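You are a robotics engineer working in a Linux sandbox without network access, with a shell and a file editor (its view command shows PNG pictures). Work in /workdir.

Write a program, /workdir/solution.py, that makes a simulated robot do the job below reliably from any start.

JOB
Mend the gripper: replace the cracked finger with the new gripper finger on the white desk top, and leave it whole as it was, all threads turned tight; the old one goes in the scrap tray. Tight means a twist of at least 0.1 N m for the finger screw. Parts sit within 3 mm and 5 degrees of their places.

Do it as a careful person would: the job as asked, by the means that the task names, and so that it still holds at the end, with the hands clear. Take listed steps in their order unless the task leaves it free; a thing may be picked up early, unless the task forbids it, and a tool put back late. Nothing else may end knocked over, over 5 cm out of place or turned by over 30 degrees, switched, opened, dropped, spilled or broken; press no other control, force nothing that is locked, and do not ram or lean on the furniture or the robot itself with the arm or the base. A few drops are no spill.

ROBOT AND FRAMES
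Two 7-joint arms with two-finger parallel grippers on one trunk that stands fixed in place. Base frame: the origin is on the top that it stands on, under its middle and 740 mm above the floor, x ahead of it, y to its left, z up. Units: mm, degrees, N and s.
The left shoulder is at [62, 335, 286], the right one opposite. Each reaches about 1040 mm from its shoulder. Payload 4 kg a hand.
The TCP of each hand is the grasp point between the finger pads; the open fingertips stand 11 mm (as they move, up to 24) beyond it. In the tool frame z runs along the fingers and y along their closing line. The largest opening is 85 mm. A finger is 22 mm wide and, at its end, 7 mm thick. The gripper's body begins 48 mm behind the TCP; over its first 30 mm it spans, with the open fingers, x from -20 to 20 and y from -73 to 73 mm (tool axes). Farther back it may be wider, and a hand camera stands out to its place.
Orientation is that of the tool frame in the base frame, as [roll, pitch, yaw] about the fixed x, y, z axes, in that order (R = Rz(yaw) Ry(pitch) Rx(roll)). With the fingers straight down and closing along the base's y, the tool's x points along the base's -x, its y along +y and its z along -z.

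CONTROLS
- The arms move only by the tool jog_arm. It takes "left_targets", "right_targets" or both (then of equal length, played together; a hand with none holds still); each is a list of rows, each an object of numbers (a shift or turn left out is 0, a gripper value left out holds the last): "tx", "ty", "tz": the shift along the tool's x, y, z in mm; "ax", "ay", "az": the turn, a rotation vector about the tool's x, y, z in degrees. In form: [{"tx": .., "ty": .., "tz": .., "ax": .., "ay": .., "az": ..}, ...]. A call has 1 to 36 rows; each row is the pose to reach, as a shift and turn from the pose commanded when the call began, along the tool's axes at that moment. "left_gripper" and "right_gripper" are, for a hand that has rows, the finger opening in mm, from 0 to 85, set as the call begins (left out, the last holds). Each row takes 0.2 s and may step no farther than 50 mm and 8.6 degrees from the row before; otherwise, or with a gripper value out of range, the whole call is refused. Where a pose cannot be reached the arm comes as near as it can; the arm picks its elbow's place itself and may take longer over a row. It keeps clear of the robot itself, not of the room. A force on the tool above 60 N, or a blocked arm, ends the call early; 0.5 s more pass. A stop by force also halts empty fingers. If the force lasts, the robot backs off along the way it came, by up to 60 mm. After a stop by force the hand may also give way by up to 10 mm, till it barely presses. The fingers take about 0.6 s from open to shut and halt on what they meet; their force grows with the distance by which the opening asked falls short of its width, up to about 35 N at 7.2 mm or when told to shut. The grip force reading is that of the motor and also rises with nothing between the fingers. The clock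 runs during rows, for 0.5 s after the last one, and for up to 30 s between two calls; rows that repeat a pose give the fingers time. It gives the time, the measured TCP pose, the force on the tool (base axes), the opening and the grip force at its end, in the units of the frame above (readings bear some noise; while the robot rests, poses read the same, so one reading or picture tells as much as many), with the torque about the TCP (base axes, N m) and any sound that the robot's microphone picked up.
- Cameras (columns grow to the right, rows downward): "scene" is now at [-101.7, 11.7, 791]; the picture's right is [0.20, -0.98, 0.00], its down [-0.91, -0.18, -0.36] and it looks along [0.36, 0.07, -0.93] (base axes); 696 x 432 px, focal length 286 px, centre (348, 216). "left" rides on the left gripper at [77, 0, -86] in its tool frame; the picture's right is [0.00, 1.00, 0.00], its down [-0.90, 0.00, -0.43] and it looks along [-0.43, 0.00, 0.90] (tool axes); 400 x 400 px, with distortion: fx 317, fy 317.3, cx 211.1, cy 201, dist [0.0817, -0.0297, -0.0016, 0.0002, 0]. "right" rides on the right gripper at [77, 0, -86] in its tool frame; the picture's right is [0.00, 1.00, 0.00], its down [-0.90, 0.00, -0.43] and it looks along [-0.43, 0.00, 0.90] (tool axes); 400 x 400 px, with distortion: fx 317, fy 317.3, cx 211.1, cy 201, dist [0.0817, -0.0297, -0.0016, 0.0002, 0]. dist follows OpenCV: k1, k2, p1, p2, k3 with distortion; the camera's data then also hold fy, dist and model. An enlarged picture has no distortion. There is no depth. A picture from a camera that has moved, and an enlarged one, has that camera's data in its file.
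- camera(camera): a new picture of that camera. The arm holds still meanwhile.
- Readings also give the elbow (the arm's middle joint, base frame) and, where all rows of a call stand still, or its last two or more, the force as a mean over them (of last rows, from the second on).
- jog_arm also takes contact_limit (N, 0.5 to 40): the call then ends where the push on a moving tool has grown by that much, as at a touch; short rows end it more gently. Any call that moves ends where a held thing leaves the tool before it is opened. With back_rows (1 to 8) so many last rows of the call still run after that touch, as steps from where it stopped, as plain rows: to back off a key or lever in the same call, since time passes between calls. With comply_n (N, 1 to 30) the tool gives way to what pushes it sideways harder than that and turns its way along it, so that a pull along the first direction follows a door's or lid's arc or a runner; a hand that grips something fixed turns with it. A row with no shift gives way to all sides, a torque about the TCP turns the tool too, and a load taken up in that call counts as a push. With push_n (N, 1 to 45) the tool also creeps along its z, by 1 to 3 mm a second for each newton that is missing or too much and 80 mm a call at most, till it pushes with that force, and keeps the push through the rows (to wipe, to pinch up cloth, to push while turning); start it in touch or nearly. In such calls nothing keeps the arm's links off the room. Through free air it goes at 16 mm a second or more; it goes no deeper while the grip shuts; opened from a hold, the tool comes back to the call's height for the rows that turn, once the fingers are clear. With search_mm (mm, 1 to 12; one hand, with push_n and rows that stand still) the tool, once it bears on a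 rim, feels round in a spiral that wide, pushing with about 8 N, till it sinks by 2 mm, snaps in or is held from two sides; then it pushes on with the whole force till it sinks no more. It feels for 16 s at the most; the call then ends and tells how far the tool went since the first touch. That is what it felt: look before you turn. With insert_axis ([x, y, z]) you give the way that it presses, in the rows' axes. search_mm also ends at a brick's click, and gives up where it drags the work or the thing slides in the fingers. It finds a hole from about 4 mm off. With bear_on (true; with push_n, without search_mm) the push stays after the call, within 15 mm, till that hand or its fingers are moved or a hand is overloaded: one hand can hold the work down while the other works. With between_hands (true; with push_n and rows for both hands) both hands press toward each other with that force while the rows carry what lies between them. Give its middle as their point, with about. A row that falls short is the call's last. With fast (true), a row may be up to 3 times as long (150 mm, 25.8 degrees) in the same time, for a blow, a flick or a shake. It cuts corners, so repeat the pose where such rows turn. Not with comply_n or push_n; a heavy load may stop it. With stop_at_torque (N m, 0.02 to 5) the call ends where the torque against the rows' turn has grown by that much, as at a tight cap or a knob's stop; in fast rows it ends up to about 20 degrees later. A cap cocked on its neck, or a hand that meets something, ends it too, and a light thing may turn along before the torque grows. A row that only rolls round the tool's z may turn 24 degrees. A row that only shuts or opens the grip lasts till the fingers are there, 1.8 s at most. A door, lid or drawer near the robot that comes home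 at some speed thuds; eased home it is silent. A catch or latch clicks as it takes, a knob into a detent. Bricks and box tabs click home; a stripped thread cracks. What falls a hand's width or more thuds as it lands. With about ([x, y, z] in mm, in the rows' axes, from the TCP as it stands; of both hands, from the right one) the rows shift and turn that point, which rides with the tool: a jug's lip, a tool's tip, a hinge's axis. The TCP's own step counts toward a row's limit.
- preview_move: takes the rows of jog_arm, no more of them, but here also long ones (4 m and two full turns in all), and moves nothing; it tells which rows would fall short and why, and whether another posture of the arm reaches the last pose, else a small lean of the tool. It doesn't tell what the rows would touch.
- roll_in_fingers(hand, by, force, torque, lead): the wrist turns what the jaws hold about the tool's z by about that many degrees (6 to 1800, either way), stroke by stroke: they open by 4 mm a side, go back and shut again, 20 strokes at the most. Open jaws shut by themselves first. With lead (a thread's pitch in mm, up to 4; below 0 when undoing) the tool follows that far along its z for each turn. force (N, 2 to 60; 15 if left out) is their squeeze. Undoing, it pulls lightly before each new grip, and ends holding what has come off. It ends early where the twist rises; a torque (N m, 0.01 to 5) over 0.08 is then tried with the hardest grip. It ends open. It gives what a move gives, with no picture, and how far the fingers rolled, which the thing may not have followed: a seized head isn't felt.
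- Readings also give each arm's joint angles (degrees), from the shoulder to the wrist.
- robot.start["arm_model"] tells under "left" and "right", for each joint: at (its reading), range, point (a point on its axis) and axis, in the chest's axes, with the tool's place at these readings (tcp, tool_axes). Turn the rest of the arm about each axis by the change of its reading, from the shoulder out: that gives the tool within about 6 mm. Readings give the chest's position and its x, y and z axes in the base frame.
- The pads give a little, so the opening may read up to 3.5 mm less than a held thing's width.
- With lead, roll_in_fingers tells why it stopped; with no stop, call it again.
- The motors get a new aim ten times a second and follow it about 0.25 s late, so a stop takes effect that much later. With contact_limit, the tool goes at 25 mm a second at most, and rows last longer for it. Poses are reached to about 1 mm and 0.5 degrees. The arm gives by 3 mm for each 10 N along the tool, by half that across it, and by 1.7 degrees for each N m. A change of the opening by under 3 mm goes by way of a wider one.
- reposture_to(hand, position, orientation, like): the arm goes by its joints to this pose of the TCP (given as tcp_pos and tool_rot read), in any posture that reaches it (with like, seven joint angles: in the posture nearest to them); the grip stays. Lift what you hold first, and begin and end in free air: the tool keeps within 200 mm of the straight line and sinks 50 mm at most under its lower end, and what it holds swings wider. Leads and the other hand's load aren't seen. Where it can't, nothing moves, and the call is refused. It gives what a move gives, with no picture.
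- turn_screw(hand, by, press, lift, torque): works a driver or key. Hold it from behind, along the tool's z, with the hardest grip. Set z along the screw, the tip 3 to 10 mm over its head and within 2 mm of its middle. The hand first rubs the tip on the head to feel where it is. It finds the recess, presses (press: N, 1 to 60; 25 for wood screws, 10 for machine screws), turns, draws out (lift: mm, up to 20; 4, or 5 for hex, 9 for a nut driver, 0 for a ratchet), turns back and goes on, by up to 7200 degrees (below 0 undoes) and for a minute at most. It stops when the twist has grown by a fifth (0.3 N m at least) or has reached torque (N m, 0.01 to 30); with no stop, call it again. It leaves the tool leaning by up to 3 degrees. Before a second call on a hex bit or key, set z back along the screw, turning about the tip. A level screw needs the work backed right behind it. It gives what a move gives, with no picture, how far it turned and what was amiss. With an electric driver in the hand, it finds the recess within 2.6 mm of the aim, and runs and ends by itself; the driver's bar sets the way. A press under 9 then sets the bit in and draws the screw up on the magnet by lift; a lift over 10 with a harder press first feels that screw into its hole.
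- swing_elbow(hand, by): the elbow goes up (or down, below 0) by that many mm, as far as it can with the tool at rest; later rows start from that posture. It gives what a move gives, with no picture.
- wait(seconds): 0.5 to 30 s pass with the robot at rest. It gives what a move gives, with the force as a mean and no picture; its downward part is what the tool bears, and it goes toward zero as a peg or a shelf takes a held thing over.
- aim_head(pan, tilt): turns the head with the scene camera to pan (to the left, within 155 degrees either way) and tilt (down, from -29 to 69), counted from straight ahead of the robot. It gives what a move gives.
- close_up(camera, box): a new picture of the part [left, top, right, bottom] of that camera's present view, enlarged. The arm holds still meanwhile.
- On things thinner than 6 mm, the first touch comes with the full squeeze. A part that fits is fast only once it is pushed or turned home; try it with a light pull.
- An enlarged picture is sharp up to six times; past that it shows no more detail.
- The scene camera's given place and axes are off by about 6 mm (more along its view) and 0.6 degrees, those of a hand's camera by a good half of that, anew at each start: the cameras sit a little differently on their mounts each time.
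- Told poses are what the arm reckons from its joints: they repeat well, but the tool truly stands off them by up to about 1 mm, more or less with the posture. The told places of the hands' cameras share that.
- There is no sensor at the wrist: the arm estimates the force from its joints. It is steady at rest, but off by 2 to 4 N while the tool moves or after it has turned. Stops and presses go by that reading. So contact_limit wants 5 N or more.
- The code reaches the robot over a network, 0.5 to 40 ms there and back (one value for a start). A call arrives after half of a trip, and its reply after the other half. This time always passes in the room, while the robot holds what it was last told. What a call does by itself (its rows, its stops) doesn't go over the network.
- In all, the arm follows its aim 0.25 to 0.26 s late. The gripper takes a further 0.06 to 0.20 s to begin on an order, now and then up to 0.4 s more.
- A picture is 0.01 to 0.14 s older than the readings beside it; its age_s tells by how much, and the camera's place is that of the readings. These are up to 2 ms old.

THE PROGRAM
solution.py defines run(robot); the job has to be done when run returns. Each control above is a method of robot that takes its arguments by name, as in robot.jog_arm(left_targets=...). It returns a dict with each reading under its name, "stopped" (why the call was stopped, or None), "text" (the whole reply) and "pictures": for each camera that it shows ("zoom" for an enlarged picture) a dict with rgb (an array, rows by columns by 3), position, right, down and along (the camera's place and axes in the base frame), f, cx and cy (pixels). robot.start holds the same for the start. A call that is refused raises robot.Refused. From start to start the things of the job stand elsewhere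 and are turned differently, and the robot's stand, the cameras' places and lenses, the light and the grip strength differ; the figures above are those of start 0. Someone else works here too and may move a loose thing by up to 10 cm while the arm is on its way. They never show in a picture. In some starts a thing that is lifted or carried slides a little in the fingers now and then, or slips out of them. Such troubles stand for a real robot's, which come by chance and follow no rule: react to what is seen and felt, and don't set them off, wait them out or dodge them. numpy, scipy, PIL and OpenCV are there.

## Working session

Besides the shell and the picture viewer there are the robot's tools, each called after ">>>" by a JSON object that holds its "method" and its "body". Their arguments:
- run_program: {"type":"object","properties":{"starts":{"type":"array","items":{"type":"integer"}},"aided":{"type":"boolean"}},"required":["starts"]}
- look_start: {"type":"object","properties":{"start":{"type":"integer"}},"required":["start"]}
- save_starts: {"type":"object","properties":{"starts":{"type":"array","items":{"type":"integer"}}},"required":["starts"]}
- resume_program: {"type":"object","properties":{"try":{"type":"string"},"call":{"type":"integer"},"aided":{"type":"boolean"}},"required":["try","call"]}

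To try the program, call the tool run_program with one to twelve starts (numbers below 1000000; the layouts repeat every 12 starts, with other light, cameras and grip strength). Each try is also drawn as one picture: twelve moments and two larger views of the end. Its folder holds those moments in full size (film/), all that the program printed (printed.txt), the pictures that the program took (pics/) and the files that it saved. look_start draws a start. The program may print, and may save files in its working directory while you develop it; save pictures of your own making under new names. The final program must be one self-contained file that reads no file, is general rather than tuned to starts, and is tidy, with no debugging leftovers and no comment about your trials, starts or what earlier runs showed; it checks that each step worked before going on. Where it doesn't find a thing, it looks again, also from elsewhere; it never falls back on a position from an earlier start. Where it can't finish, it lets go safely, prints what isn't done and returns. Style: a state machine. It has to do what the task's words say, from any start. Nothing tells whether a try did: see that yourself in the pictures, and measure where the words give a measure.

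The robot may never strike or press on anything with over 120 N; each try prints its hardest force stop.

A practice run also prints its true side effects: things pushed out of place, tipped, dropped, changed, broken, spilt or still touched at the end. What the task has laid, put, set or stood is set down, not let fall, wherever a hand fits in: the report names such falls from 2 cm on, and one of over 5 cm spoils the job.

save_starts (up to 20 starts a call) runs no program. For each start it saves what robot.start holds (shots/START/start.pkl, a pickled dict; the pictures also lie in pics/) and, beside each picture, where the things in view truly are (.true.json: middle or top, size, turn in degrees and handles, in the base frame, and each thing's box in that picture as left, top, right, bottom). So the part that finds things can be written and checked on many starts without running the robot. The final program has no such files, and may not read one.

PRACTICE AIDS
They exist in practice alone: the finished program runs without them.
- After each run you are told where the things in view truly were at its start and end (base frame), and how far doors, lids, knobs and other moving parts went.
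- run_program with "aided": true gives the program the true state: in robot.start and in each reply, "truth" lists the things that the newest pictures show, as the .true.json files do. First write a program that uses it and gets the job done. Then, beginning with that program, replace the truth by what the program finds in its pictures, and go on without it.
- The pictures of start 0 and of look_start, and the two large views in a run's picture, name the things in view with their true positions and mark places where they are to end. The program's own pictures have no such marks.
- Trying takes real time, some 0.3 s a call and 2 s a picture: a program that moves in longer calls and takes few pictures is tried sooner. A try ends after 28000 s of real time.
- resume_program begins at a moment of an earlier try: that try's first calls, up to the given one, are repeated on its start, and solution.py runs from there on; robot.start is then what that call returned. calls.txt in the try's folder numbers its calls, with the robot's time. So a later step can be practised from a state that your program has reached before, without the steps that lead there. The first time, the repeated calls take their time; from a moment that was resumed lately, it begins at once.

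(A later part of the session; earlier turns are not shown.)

```bash
cd /workdir; ls; ls src dev; cat src/a_geometry.py
```

```text
__pycache__
dev
mont.py
pics
runs
shots
solution.py
src
start0
dev:
dbg.py
e1.py
e10.py
e11.py
e12.py
e13.py
e14.py
e15.py
e16.py
e17.py
e18.py
e19.py
e2.py
e3.py
e4.py
e5.py
e6.py
e7.py
e8.py
e9.py
g1.py
g2.py
g3.py
k1.py
k2.py
lib.py
mk.sh
res.py

src:
a_geometry.py
b_motion.py
import itertools

import cv2
import numpy as np
from scipy.optimize import least_squares
from scipy.sparse.csgraph import dijkstra
from scipy.spatial.transform import Rotation


class Trouble(Exception):
    """A step did not work; the state machine decides what follows."""


class Refusal(Trouble):
    """The robot refused a call, and nothing moved."""


# ---------------------------------------------------------------- geometry
# Poses are 4x4 matrices in the base frame; lengths in mm, angles in degrees.

def frame(position=(0, 0, 0), rotation=None):
    pose = np.eye(4)
    pose[:3, 3] = position
    if rotation is not None:
        pose[:3, :3] = rotation
    return pose


def shift(x=0.0, y=0.0, z=0.0):
    return frame((x, y, z))


def turn(x=0.0, y=0.0, z=0.0):
    return frame(rotation=Rotation.from_rotvec([x, y, z], degrees=True).as_matrix())


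def level(position, yaw):
    """An upright frame whose x axis points to the azimuth yaw."""
    return frame(position) @ turn(z=yaw)


def downward(position, azimuth):
    """A tool pose with the fingers straight down and the camera toward azimuth."""
    return level(position, azimuth) @ turn(x=180)


def raised(pose, by):
    return shift(z=by) @ pose


def inverse(pose):
    return np.linalg.inv(pose)


def apply(pose, points):
    return np.asarray(points, float) @ pose[:3, :3].T + pose[:3, 3]


def difference(start, end):
    """Shift and rotation vector from start to end, in the axes of start."""
    step = inverse(start) @ end
    return step[:3, 3], Rotation.from_matrix(step[:3, :3]).as_rotvec(degrees=True)


def between(start, end, share):
    offset, spin = difference(start, end)
    return start @ frame(offset * share) @ turn(*spin * share)


def norm(vector):
    return np.linalg.norm(vector, axis=-1)


def unit(vector):
    return vector / np.maximum(norm(vector), 1e-9)[..., None]


def heading(vector):
    return float(np.degrees(np.arctan2(vector[1], vector[0])))


def wrap(angle):
    return (angle + 180) % 360 - 180


def balls_along(start, end, count, radius):
    """Rows of (x, y, z, radius) that stand for a rod."""
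    return np.c_[np.linspace(start, end, count), np.full(count, radius)]


def moved_balls(pose, balls):
    return np.c_[apply(pose, balls[:, :3]), balls[:, 3]]
```

```bash
cd /workdir; cat src/b_motion.py
```

```text
# ---------------------------------------------------------------- the arms and the room

UPPER_ARM, FOREARM, WRIST_TO_TCP = 421.0, 314.4, 310.0
JOINT_SIGNS = {"left": (-1, 1, 1, 1, 1, 1, 1), "right": (1, 1, -1, 1, -1, 1, -1)}
SWIVELS = np.radians([0, -10, 10, -22, 22, -36, 36, -52, 52])
FINGERTIP = 24.0            # how far the nearly shut fingertips stand beyond the TCP
LOW_ROOM = 275.0            # below this height, unknown things may stand around the work
NOTHING = np.zeros((0, 4))
HAND_BALLS = np.vstack([
    balls_along((0, 0, -310), (0, 0, -190), 4, 46), balls_along((0, 0, -160), (0, 0, -100), 3, 41),
    balls_along((56, -24, -142), (56, 24, -142), 2, 28), [[88, 0, -93, 23], [-34, 0, -98, 25]],
    balls_along((0, -48, -58), (0, 48, -58), 4, 24)])
MAST_BALLS = balls_along((0, 0, 113), (-150, 0, 790), 24, 22)
MAST_BOXES = [(level((0, 0, 25), 0), (48, 48, 25)), (level((0, 0, 72), 0), (34, 34, 23)),
              (level((-6, 0, 105), 0), (84, 26, 10))]


def spin_matrices(axis, angles):
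    cos, sin = np.cos(angles), np.sin(angles)
    first, second = (0, 1) if axis == 2 else (2, 0)
    matrices = np.zeros(angles.shape + (3, 3))
    matrices[..., axis, axis] = 1
    matrices[..., first, first] = matrices[..., second, second] = cos
    matrices[..., second, first], matrices[..., first, second] = sin, -sin
    return matrices


def zyz_branches(matrices):
    """Both sets of z-y-z angles of each rotation, stacked on the last axis but one."""
    middle = np.arccos(np.clip(matrices[..., 2, 2], -1, 1))
    first = np.arctan2(matrices[..., 1, 2], matrices[..., 0, 2])
    last = np.arctan2(matrices[..., 2, 1], -matrices[..., 2, 0])
    return np.stack([np.stack([first, middle, last], -1),
                     np.stack([first + np.pi, -middle, last + np.pi], -1)], -2)


class Arm:
    """Shoulder-elbow-wrist model of an arm, close enough to choose postures and paths."""

    def __init__(self, name, start):
        model = start["arm_model"][name]
        self.shoulder = np.array(start["chest position"]) + (*model["point"][0][:2], 0)
        self.limits = np.array(model["range"], float)
        self.signs = np.array(JOINT_SIGNS[name])
        self.column = balls_along((*self.shoulder[:2], 20), self.shoulder, 8, 52)

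    def postures(self, poses):
        """Joint angles [pose, option, 7] for each elbow place and branch; NaN out of reach."""
        rotations = poses[:, None, :3, :3]
        line = poses[:, None, :3, 3] - WRIST_TO_TCP * rotations[..., 2] - self.shoulder
        length, along = norm(line)[..., None], unit(line)
        ahead = (UPPER_ARM ** 2 - FOREARM ** 2 + length ** 2) / (2 * length)
        radius = np.sqrt(np.maximum(UPPER_ARM ** 2 - ahead ** 2, 1.0))
        up = unit((0, 0, 1) - along * along[..., 2:])
        aside = np.cos(SWIVELS)[:, None] * up + np.sin(SWIVELS)[:, None] * np.cross(along, up)
        elbow = ahead * along + radius * aside
        upper, fore = unit(elbow), unit(line - elbow)
        hinge = unit(np.cross(upper, fore))
        at_elbow = np.stack([np.cross(hinge, upper), hinge, upper], -1)
        bend = np.arccos(np.clip((upper * fore).sum(-1), -1, 1))
        at_wrist = at_elbow @ spin_matrices(1, bend)
        joints = np.empty(bend.shape + (2, 2, 7))
        joints[..., :3] = zyz_branches(at_elbow)[..., :, None, :]
        joints[..., 3] = bend[..., None, None]
        joints[..., 4:] = zyz_branches(at_wrist.swapaxes(-1, -2) @ (rotations * (-1, -1, 1)))[..., None, :, :]
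        joints = wrap(np.degrees(joints) * self.signs).reshape(len(poses), -1, 7)
        joints[np.abs(ahead[:, 0, 0]) >= UPPER_ARM] = np.nan
        return joints

    def skeleton(self, joints):
        """Elbow, wrist, TCP and tool axes at these joint angles."""
        angles = np.radians(joints * self.signs)
        chain = list(itertools.accumulate(
            (spin_matrices(2 - i % 2, angles[..., i]) for i in range(7)), np.matmul))
        elbow = self.shoulder + UPPER_ARM * chain[2][..., 2]
        wrist = elbow + FOREARM * chain[4][..., 2]
        return elbow, wrist, wrist + WRIST_TO_TCP * chain[6][..., 2], chain[6] * (-1, -1, 1)

    def balls(self, joints, tool_balls):
        """Centres [..., n, 3] and radii of the balls that stand for the moving arm and its tool."""
        elbow, wrist, tcp, axes = self.skeleton(joints)
        links = [self.shoulder + (elbow - self.shoulder) * s for s in (0.45, 0.65, 0.85, 1)]
        links += [elbow + (wrist - elbow) * s for s in (0.2, 0.4, 0.6, 0.8)]
        tool = tcp[..., None, :] + tool_balls[:, :3] @ axes.swapaxes(-1, -2)
        return np.concatenate([np.stack(links, -2), tool], -2), np.r_[[50] * 8, tool_balls[:, 3]]

    def strain(self, joints):
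        """A cost that grows toward the ends of the joints' ranges."""
        share = (joints - self.limits.mean(1)) / (np.diff(self.limits)[:, 0] / 2)
        within = ((joints > self.limits[:, 0] + 4) & (joints < self.limits[:, 1] - 4)).all(-1)
        return np.where(within, 3 * (share ** 10).sum(-1) + 0.5 * (share[..., [2, 4]] ** 2).sum(-1), np.inf)


class Room:
    """What the arms must keep off: the desk, the mast, the known things and all unknown ground."""

    def __init__(self):
        self.things = {}        # name -> list of (pose, half sizes)

    def free_ground(self):
        """Half planes (normals, offsets) of the outline of the desk area that the work takes up."""
        corners = [apply(pose, np.array(half) * (sx, sy, 0))[:2] for boxes in self.things.values()
                   for pose, half in boxes for sx in (-1, 1) for sy in (-1, 1)]
        angles = np.radians(np.arange(0, 360, 15))
        normals = np.c_[np.cos(angles), np.sin(angles)]
        return normals, (np.array(corners) @ normals.T).max(0) if corners else np.full(len(normals), -1e4)

    def clearance(self, centres, radii, balls, ignore=()):
        """The least gap between each set of balls and the room."""
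        normals, offsets = self.free_ground()
        height = centres[..., 2]
        outside = (centres[..., :2] @ normals.T - offsets).max(-1)
        gap = np.minimum(np.maximum(height - LOW_ROOM, 0.9 * (95 + 0.45 * height - outside)), height + 25)
        known = [box for name, boxes in self.things.items() if name not in ignore for box in boxes]
        for pose, half in MAST_BOXES + known:
            local = np.abs(apply(inverse(pose), centres)) - half
            gap = np.minimum(gap, norm(np.maximum(local, 0)))
        squares = (centres ** 2).sum(-1)[..., None] - 2 * centres @ balls[:, :3].T + (balls[:, :3] ** 2).sum(-1)
        gap = np.minimum(gap, (np.sqrt(np.maximum(squares, 0)) - balls[:, 3]).min(-1))
        return (gap - radii).min(-1)


class Link:
    """The robot's controls, with the newest readings."""

    def __init__(self, robot):
        self.robot = robot
        self.readings = dict(robot.start)

    def call(self, control, **arguments):
        try:
            reply = getattr(self.robot, control)(**arguments)
        except self.robot.Refused as refusal:
            raise Refusal(f"{control} was refused: {refusal}") from None
        self.readings.update(reply)
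        return reply


class Hand:
    """One arm with its gripper: straight moves, touches and checked travel."""

    def __init__(self, name, link, room):
        self.name, self.link, self.room = name, link, room
        self.arm = Arm(name, link.robot.start)
        self.side = 1 if name == "left" else -1
        self.home = downward((380, 330 * self.side, 420), 0)
        self.other = None
        self.load = NOTHING         # balls, in the tool frame, of what is held
        self.aim = self.pose        # the pose last commanded

    def reading(self, what):
        return np.array(self.link.readings[f"{self.name}_{what}"], float)

    @property
    def pose(self):
        axes = Rotation.from_euler("xyz", self.reading("tool_rot"), degrees=True).as_matrix()
        return frame(self.reading("tcp_pos"), axes)

    @property
    def opening(self):
        return float(self.reading("opening"))

    def tool_balls(self, opening=None, load=None):
        half = (self.opening if opening is None else opening) / 2
        fingers = [[0, side * (half + out), z, radius] for side in (-1, 1)
                   for out, z, radius in ((4, 10, 10), (6, -8, 12), (14, -30, 17))]
        return np.vstack([HAND_BALLS, fingers, self.load if load is None else load])

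    def clearance(self, joints, tool_balls, ignore=(), other_joints=None):
        """Gap to the room and the other arm; to the own column for all but the upper arm."""
        centres, radii = self.arm.balls(joints, tool_balls)
        other = self.other.reading("joint angles") if other_joints is None else other_joints
        balls = np.vstack([MAST_BALLS, self.other.arm.column])
        if "other arm" not in ignore:
            balls = np.vstack([balls, np.column_stack(self.other.arm.balls(other, self.other.tool_balls()))])
        own = norm(centres[..., 8:, None, :] - self.arm.column[:, :3]) - self.arm.column[:, 3]
        return np.minimum(self.room.clearance(centres, radii, balls, ignore), (own.min(-1) - radii[8:]).min(-1))

    def plan(self, poses, opening=None, load=None, ignore=()):
        """Cost and joint angles of the best posture that passes through all these poses."""
        joints = self.arm.postures(np.array(poses))
        cost = self.arm.strain(joints).max(0) + np.repeat(SWIVELS ** 2 * 2, 4)
        cost[(np.abs(np.diff(joints, axis=0)) > 150).any((0, 2))] = np.inf
        usable = np.isfinite(cost)
        if usable.any():
            gap = self.clearance(joints[:, usable], self.tool_balls(opening, load), ignore).min(0)
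            cost[usable] += np.where(gap > 2, (np.maximum(30 - gap, 0) / 14) ** 2, np.inf)
        best = int(np.argmin(cost))
        return cost[best], joints[:, best]

    def play(self, poses, grip=None, **options):
        """Passes through the poses, a row each; returns why it stopped, or None."""
        for first in range(0, len(poses), 36):
            part = poses[first:first + 36]
            rows = [dict(zip(("tx", "ty", "tz", "ax", "ay", "az"), map(float, np.r_[difference(self.aim, pose)])))
                    for pose in part]
            if grip is not None:
                options[f"{self.name}_gripper"] = float(grip)
            reply = self.link.call("jog_arm", **{f"{self.name}_targets": rows}, **options)
            short = "out of reach" in reply["text"]
            self.aim = self.pose if reply["stopped"] or short or "push_n" in options else part[-1]
            if short:
                raise Trouble(f"the {self.name} hand fell short of its aim")
            if reply["stopped"]:
                return reply["stopped"]
        return None

    def line(self, target, step=45.0):
        offset, spin = difference(self.aim, target)
        count = max(1, int(np.ceil(max(norm(offset) / step, norm(spin) / 8))))
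        return [between(self.aim, target, (i + 1) / count) for i in range(count)]

    def move(self, target, grip=None, step=45.0, **options):
        """A straight move through free air."""
        stopped = self.play(self.line(target, step), grip, **options)
        if stopped:
            raise Trouble(f"the {self.name} hand was stopped: {stopped}")

    def settle(self, target, grip=None):
        """Moves to the target and takes out what the arm's friction leaves of the way."""
        self.move(target, grip)
        for _ in range(3):
            offset, spin = difference(self.pose, target)
            if norm(offset) < 0.25 and norm(spin) < 0.25:
                break
            self.aim = self.pose
            self.move(target)

    def touch(self, target, force=5.0, step=1.5):
        """Moves slowly toward the target; tells whether something was met on the way."""
        return self.play(self.line(target, step), contact_limit=force) is not None

    def grip(self, opening):
        self.play([self.aim], opening)

    def reposture(self, target, joints):
        """One leg by the joints; tells whether the robot agreed to it."""
        angles = Rotation.from_matrix(target[:3, :3]).as_euler("xyz", degrees=True)
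        try:
            reply = self.link.call("reposture_to", hand=self.name, position=target[:3, 3].tolist(),
                                   orientation=angles.tolist(), like=joints.tolist())
        except Refusal:
            return False
        self.aim = self.pose if reply["stopped"] else target
        if reply["stopped"]:
            raise Trouble(f"the {self.name} hand was stopped: {reply['stopped']}")
        return True

    def leg_cost(self, start, end):
        """The cost of going straight by the joints between two postures; infinite if unsafe."""
        path = np.linspace(start, end, 21)
        tcp = self.arm.skeleton(path)[2]
        if norm(tcp - np.linspace(tcp[0], tcp[-1], 21)).max() > 170 or tcp[:, 2].min() < tcp[[0, -1], 2].min() - 35:
            return np.inf
        gaps = self.clearance(path, self.tool_balls())
        wanted = np.minimum(np.minimum(gaps[0] - 3 + 0.15 * norm(tcp - tcp[0]),
                                       gaps[-1] - 3 + 0.15 * norm(tcp - tcp[-1])), 35)
        lack = np.maximum(wanted - gaps, 0).max()
        return np.inf if lack > 20 else 25 + np.abs(end - start).max() + lack ** 2

    def waypoints(self, start, goal):
        """Clear poses above the way between two postures, each with a posture to match."""
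        wishes = [(self.home, start), (self.home, goal)]
        for share in (0, 0.5, 1):
            near = start + share * (goal - start)
            pose = frame(*self.arm.skeleton(near)[2:])
            inward = (*unit(self.home[:2, 3] - pose[:2, 3]), 0)
            wishes += [(frame(np.multiply(inward, across) + (0, 0, up)) @ pose, near)
                       for across, up in ((0, 80), (0, 170), (90, 120), (150, 260))]
        for pose, near in wishes:
            options = self.arm.postures(pose[None])[0]
            cost = self.arm.strain(options) + np.nan_to_num(norm(options - near)) / 30
            best = options[np.argmin(cost)]
            if np.isfinite(cost.min()) and self.clearance(best, self.tool_balls()) > 25:
                yield pose, best

    def travel(self, target, joints=None):
        """Goes by the joints to a pose in free air, by way of higher poses where need be."""
        if joints is None:
            cost, (joints,) = self.plan([target])
            if not np.isfinite(cost):
                raise Trouble(f"no posture of the {self.name} arm reaches its aim")
        start = self.reading("joint angles")
        stops = [(self.pose, start), (target, joints)] + list(self.waypoints(start, joints))
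        costs = np.zeros((len(stops), len(stops)))
        for i, k in itertools.combinations(range(len(stops)), 2):
            costs[i, k] = costs[k, i] = self.leg_cost(stops[i][1], stops[k][1])
        here = 0
        while here != 1:
            following = dijkstra(costs, indices=1, return_predecessors=True)[1][here]
            if following < 0:
                raise Trouble(f"no clear way for the {self.name} arm")
            if self.reposture(*stops[following]):
                here = following
            else:
                costs[here, following] = costs[following, here] = np.inf
```

```bash
cd /workdir; cat dev/mk.sh dev/dbg.py dev/res.py dev/e15.py; cat dev/g3.py mont.py
```

```text
#!/bin/bash
# usage: mk.sh extra files... ; builds solution.py from src/a,b + given files
cd /workdir; cat src/a_geometry.py src/b_motion.py "$@" > solution.py; python3 -m py_compile solution.py

# ---- development only
np.set_printoptions(precision=2,suppress=True,linewidth=190)
_call=Link.call
def _logged(self,control,**k):
    self.n=getattr(self,'n',0)+1
    try: o=_call(self,control,**k)
    except Trouble as t:
        self.n-=1; print('   REFUSED',control,t); raise
    h=k.get('hand') or ('left' if 'left_targets' in k else 'right' if 'right_targets' in k else None)
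    if control=='preview_move': print(self.n,control,o['text'][:300]); return o
    if h and h+'_tcp_pos' in o:
        extra=[l for l in o['text'].split('\n') if not any(l.startswith(p) for p in('left_','right_','time_s','chest','head pan','truth','left joints','right joints','stopped in'))]
        print(' ',self.n,control[:5],'t',o['time_s'],h[0],o[h+'_tcp_pos'],o[h+'_tool_rot'],'F',o[h+'_wrist_force'],'op',o[h+'_opening'],o[h+'_grasp_force'],'q',[round(x) for x in o[h+'_joint angles']],('like '+str([round(x) for x in k['like']])) if 'like' in k else '','STOP '+o['stopped'][:110] if o['stopped'] else '',extra or '')
    else: print(' ',self.n,control,k.get('camera',''))
    return o
Link.call=_logged
def truth(link,name): return [t for t in link.readings.get('truth',[]) if name in t['name']]

def resumed(robot):
    robot.start.setdefault('arm_model',{h:dict(point=[[60,330*s,0]],range=[[-175,175],[-126,126],[-175,175],[2,145],[-175,175],[-117,117],[-175,175]]) for h,s in (('left',1),('right',-1))})
    robot.start.setdefault('chest position',[0,0,286])
    link=Link(robot); room=Room(); L=Hand('left',link,room); R=Hand('right',link,room); L.other=R; R.other=L
    return link,room,L,R

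DRIVER_BALLS=np.vstack([balls_along((14,0,0),(96,0,0),5,17),balls_along((120,0,0),(200,0,0),5,5)])
def setup(robot):
    link=Link(robot); room=Room(); L=Hand('left',link,room); R=Hand('right',link,room); L.other=R; R.other=L
    for h in (L,R): h.move(raised(h.aim,max(0,420-h.aim[2,3])))
    for h in sorted((L,R),key=lambda h:-abs(h.pose[1,3])): h.travel(h.home)
    return link,room,L,R
def true_room(link,room,T):
    C=[t for t in T if t['name']=='cracked finger' and 'centre' in t][0]
    F=level(C['centre'][:2]+[0],C['yaw'])
    room.things['gripper']=[(F@shift(-49,0,41),(100,28,41)),(F@shift(-49,0,5),(115,58,5)),(F@shift(-49,0,110),(36,13,34))]
    for t in T:
        if t['name']=='scrap tray' and 'top' in t: room.things['tray']=[(level(t['top'][:2]+[14],t['yaw']),(70,55,14))]
        if t['name']=='screw holder': room.things['holder']=[(level(t['centre'],t['yaw']),(40,22,7))]
        if t['name']=='gripper finger' and t['centre'][2]<50: room.things['new']=[(level(t['centre'],t['yaw']),(32,12,35))]
        if 'driver' in t['name']: room.things['driver']=[(level(t['centre'],t['yaw']),(102,16,16))]
    return F
def neck_grasps():
    for az,pitch,roll in itertools.product((0,180),(0,-12,12,-24,24,-34,34),(0,-14,14)):
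        yield (pitch/20)**2+(roll/12)**2+az/180, shift(90)@turn(x=roll)@turn(y=pitch)@downward((0,0,13),az)
def rear_grasp(roll): return shift(42)@turn(x=roll)@turn(y=90)
def meeting(A,B,g):
    best=(np.inf,)
    for x,az,dip,roll in itertools.product((280,340),(-30,0,30),(20,35,50,65),(-30,0,30)):
        D=level((x,0,440),A.side*(90+az))@turn(y=dip)@turn(x=roll)@shift(-60)
        ca,qa=A.plan([D@g@shift(z=-70),D@g],opening=45,load=NOTHING,ignore=['other arm'])
        if ca>=best[0]: continue
        for r in (0,90,180,270):
            P=D@rear_grasp(r)
            cb,qb=B.plan([P@shift(z=-90),P],opening=50,load=NOTHING,ignore=['other arm'])
            if ca+cb<best[0]:
                gap=B.clearance(qb,B.tool_balls(50,NOTHING),other_joints=qa[1]).min()
                if gap>3: best=(ca+cb,D,qa,r,qb,gap,(x,az,dip,roll,r))
    return best
def run(robot):
    link,room,L,R=setup(robot)
    T=list(robot.start['truth']); N=[t for t in T if t['name']=='gripper finger' and t['centre'][2]<50]
    DRV={309:(110,-446,-23),98:(210,-186,-13)}
    if not any('driver' in t['name'] for t in T):
        x,y,a=DRV[round(N[0]['centre'][0])]; T.append(dict(name='driver',centre=[x,y,15],yaw=a))
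    F=true_room(link,room,T); d=[t for t in T if 'driver' in t['name']][0]; print(d)
    D0=level(d['centre'],d['yaw'])@shift(-102)
    opts=[]
    for h in (L,R):
        for pen,g in neck_grasps():
            P=D0@g; c,q=h.plan([raised(P,220),raised(P,60),P],opening=50,ignore=['driver'])
            opts.append((c+pen+norm(P[:2,3]-h.arm.shoulder[:2])/100,h,g,q))
    opts.sort(key=lambda o:o[0]); c,A,g,q=opts[0]; B=A.other; print('pick',c,A.name,difference(np.eye(4),g),q)
    P=D0@g
    A.travel(raised(P,220),q[0]); A.move(raised(P,40),grip=50); A.move(P); A.grip(0)
    A.load=moved_balls(inverse(g),DRIVER_BALLS); room.things['driver']=[(D0@shift(102,0,-15),(102,16,0))]
    A.move(raised(P,220))
    A.load,ld=NOTHING,A.load; m=meeting(A,B,g); A.load=ld; print('meet',m[0],m[5:],m[2],m[4]); _,D,qa,r,qb=m[:5]
    A.travel(D@g,qa[1])
    PB=D@rear_grasp(r); A.load=NOTHING
    B.travel(PB@shift(z=-90),qb[0]); B.move(PB@shift(z=-90),grip=55); link.call('camera',camera=B.name); link.call('camera',camera='scene'); print(truth(link,'driver'),D@shift(102))
    B.touch(PB@shift(z=-12),step=5); B.touch(PB@shift(z=16)); print('palm',difference(PB,B.pose))
    B.grip(0); A.grip(50); A.move(A.aim@shift(z=-70)); link.call('camera',camera=B.name);link.call('camera',camera=A.name);link.call('camera',camera='scene'); print(truth(link,'driver'))
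    B.load=moved_balls(inverse(rear_grasp(r)),DRIVER_BALLS)
    A.travel(A.home)
    S=apply(F,(20,0,86)); opts=[]
    for az in range(0,360,30):
        P=downward(S+(0,0,165),az); c,q=B.plan([raised(P,30),P,P@turn(z=60),P@turn(z=-60)],ignore=['gripper']); opts.append((c,az,q))
    c,az,q=min(opts,key=lambda o:o[0]); print(c,az,q)
    B.travel(downward(S+(0,0,195),az),q[0]); B.move(downward(S+(0,0,195),az))
    link.call('camera',camera=B.name); print(truth(link,'driver'),truth(link,'screw'))
    link.call('close_up',camera=B.name,box=[160,110,260,210])
    for k in range(2):
        T=downward(S+(0,0,195+k*10),az+k*40); corr=np.zeros(3)
        for i in range(6):
            B.move(shift(*corr)@raised(T,8)); B.move(shift(*corr)@T,step=4); e=B.pose[:3,3]-T[:3,3]; print('ERR',e,corr,difference(T,B.pose)[1])
            if i>=2: corr=corr-e
        for i in range(4): B.move(raised(B.aim,-2),step=2); print('down',B.pose[:3,3]-T[:3,3])
    B.move(downward(S+(0,0,195),az))
import sys; sys.path.insert(0,'/workdir/dev')
from lib import *
def cam(f):
    c=json.load(open(f+'.json')); c={k:np.array(v) if isinstance(v,list) else v for k,v in c.items()}; c['rgb']=cv2.imread(f+'.png'); return c
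def ortho(c,centre,yaw,z,w,h,s):
    g=np.mgrid[:h*s,:w*s]; a=(g[1]/s-w/2); b_=-(g[0]/s-h/2)
    R=Rz(yaw); P=np.stack([centre[0]+R[0,0]*a+R[0,1]*b_,centre[1]+R[1,0]*a+R[1,1]*b_,a*0+z],-1).reshape(-1,3)
    uv=proj(c,P).reshape(h*s,w*s,2).astype(np.float32)
    im=cv2.remap(c['rgb'],uv[...,0],uv[...,1],cv2.INTER_CUBIC)
    for x in range(-w//2//10*10,w//2,10):
        X=int((x+w/2)*s); cv2.line(im,(X,0),(X,8),(0,0,255)); cv2.putText(im,str(x),(X-10,20),0,.35,(0,0,255))
    for y in range(-h//2//10*10,h//2,10):
        Y=int((h/2-y)*s); cv2.line(im,(0,Y),(8,Y),(0,0,255))
    return im
if __name__=='__main__':
    d='/workdir/runs/003_start1/pics/'
    a=ortho(cam(d+'004_zoom'),(209,-229),-33,15.5,240,60,5)
    b1=ortho(cam(d+'003_zoom'),(91,-64),-70,13,120,70,5); b2=ortho(cam(d+'003_zoom'),(44,112),-66,8,120,70,5)
    cv2.imwrite('/workdir/pics/m.png',np.vstack([a,np.hstack([b1,b2])]))
import sys
from PIL import Image, ImageDraw
def mont(files,out,cols=2,scale=1.0):
    ims=[Image.open(f).convert('RGB') for f in files]
    if scale!=1: ims=[i.resize((int(i.width*scale),int(i.height*scale)),Image.LANCZOS) for i in ims]
    w=max(i.width for i in ims);h=max(i.height for i in ims)
    rows=(len(ims)+cols-1)//cols
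    W=Image.new('RGB',(w*cols,h*rows))
    for k,i in enumerate(ims):
        d=ImageDraw.Draw(i); d.text((2,2),'/'.join(files[k].split('/')[-3:]).replace('/pics/',' ').replace('.png',''),fill=(0,255,255))
        W.paste(i,((k%cols)*w,(k//cols)*h))
    W.save(out)
if __name__=='__main__':
    mont(sys.argv[4:],sys.argv[1],int(sys.argv[2]),float(sys.argv[3]))
```

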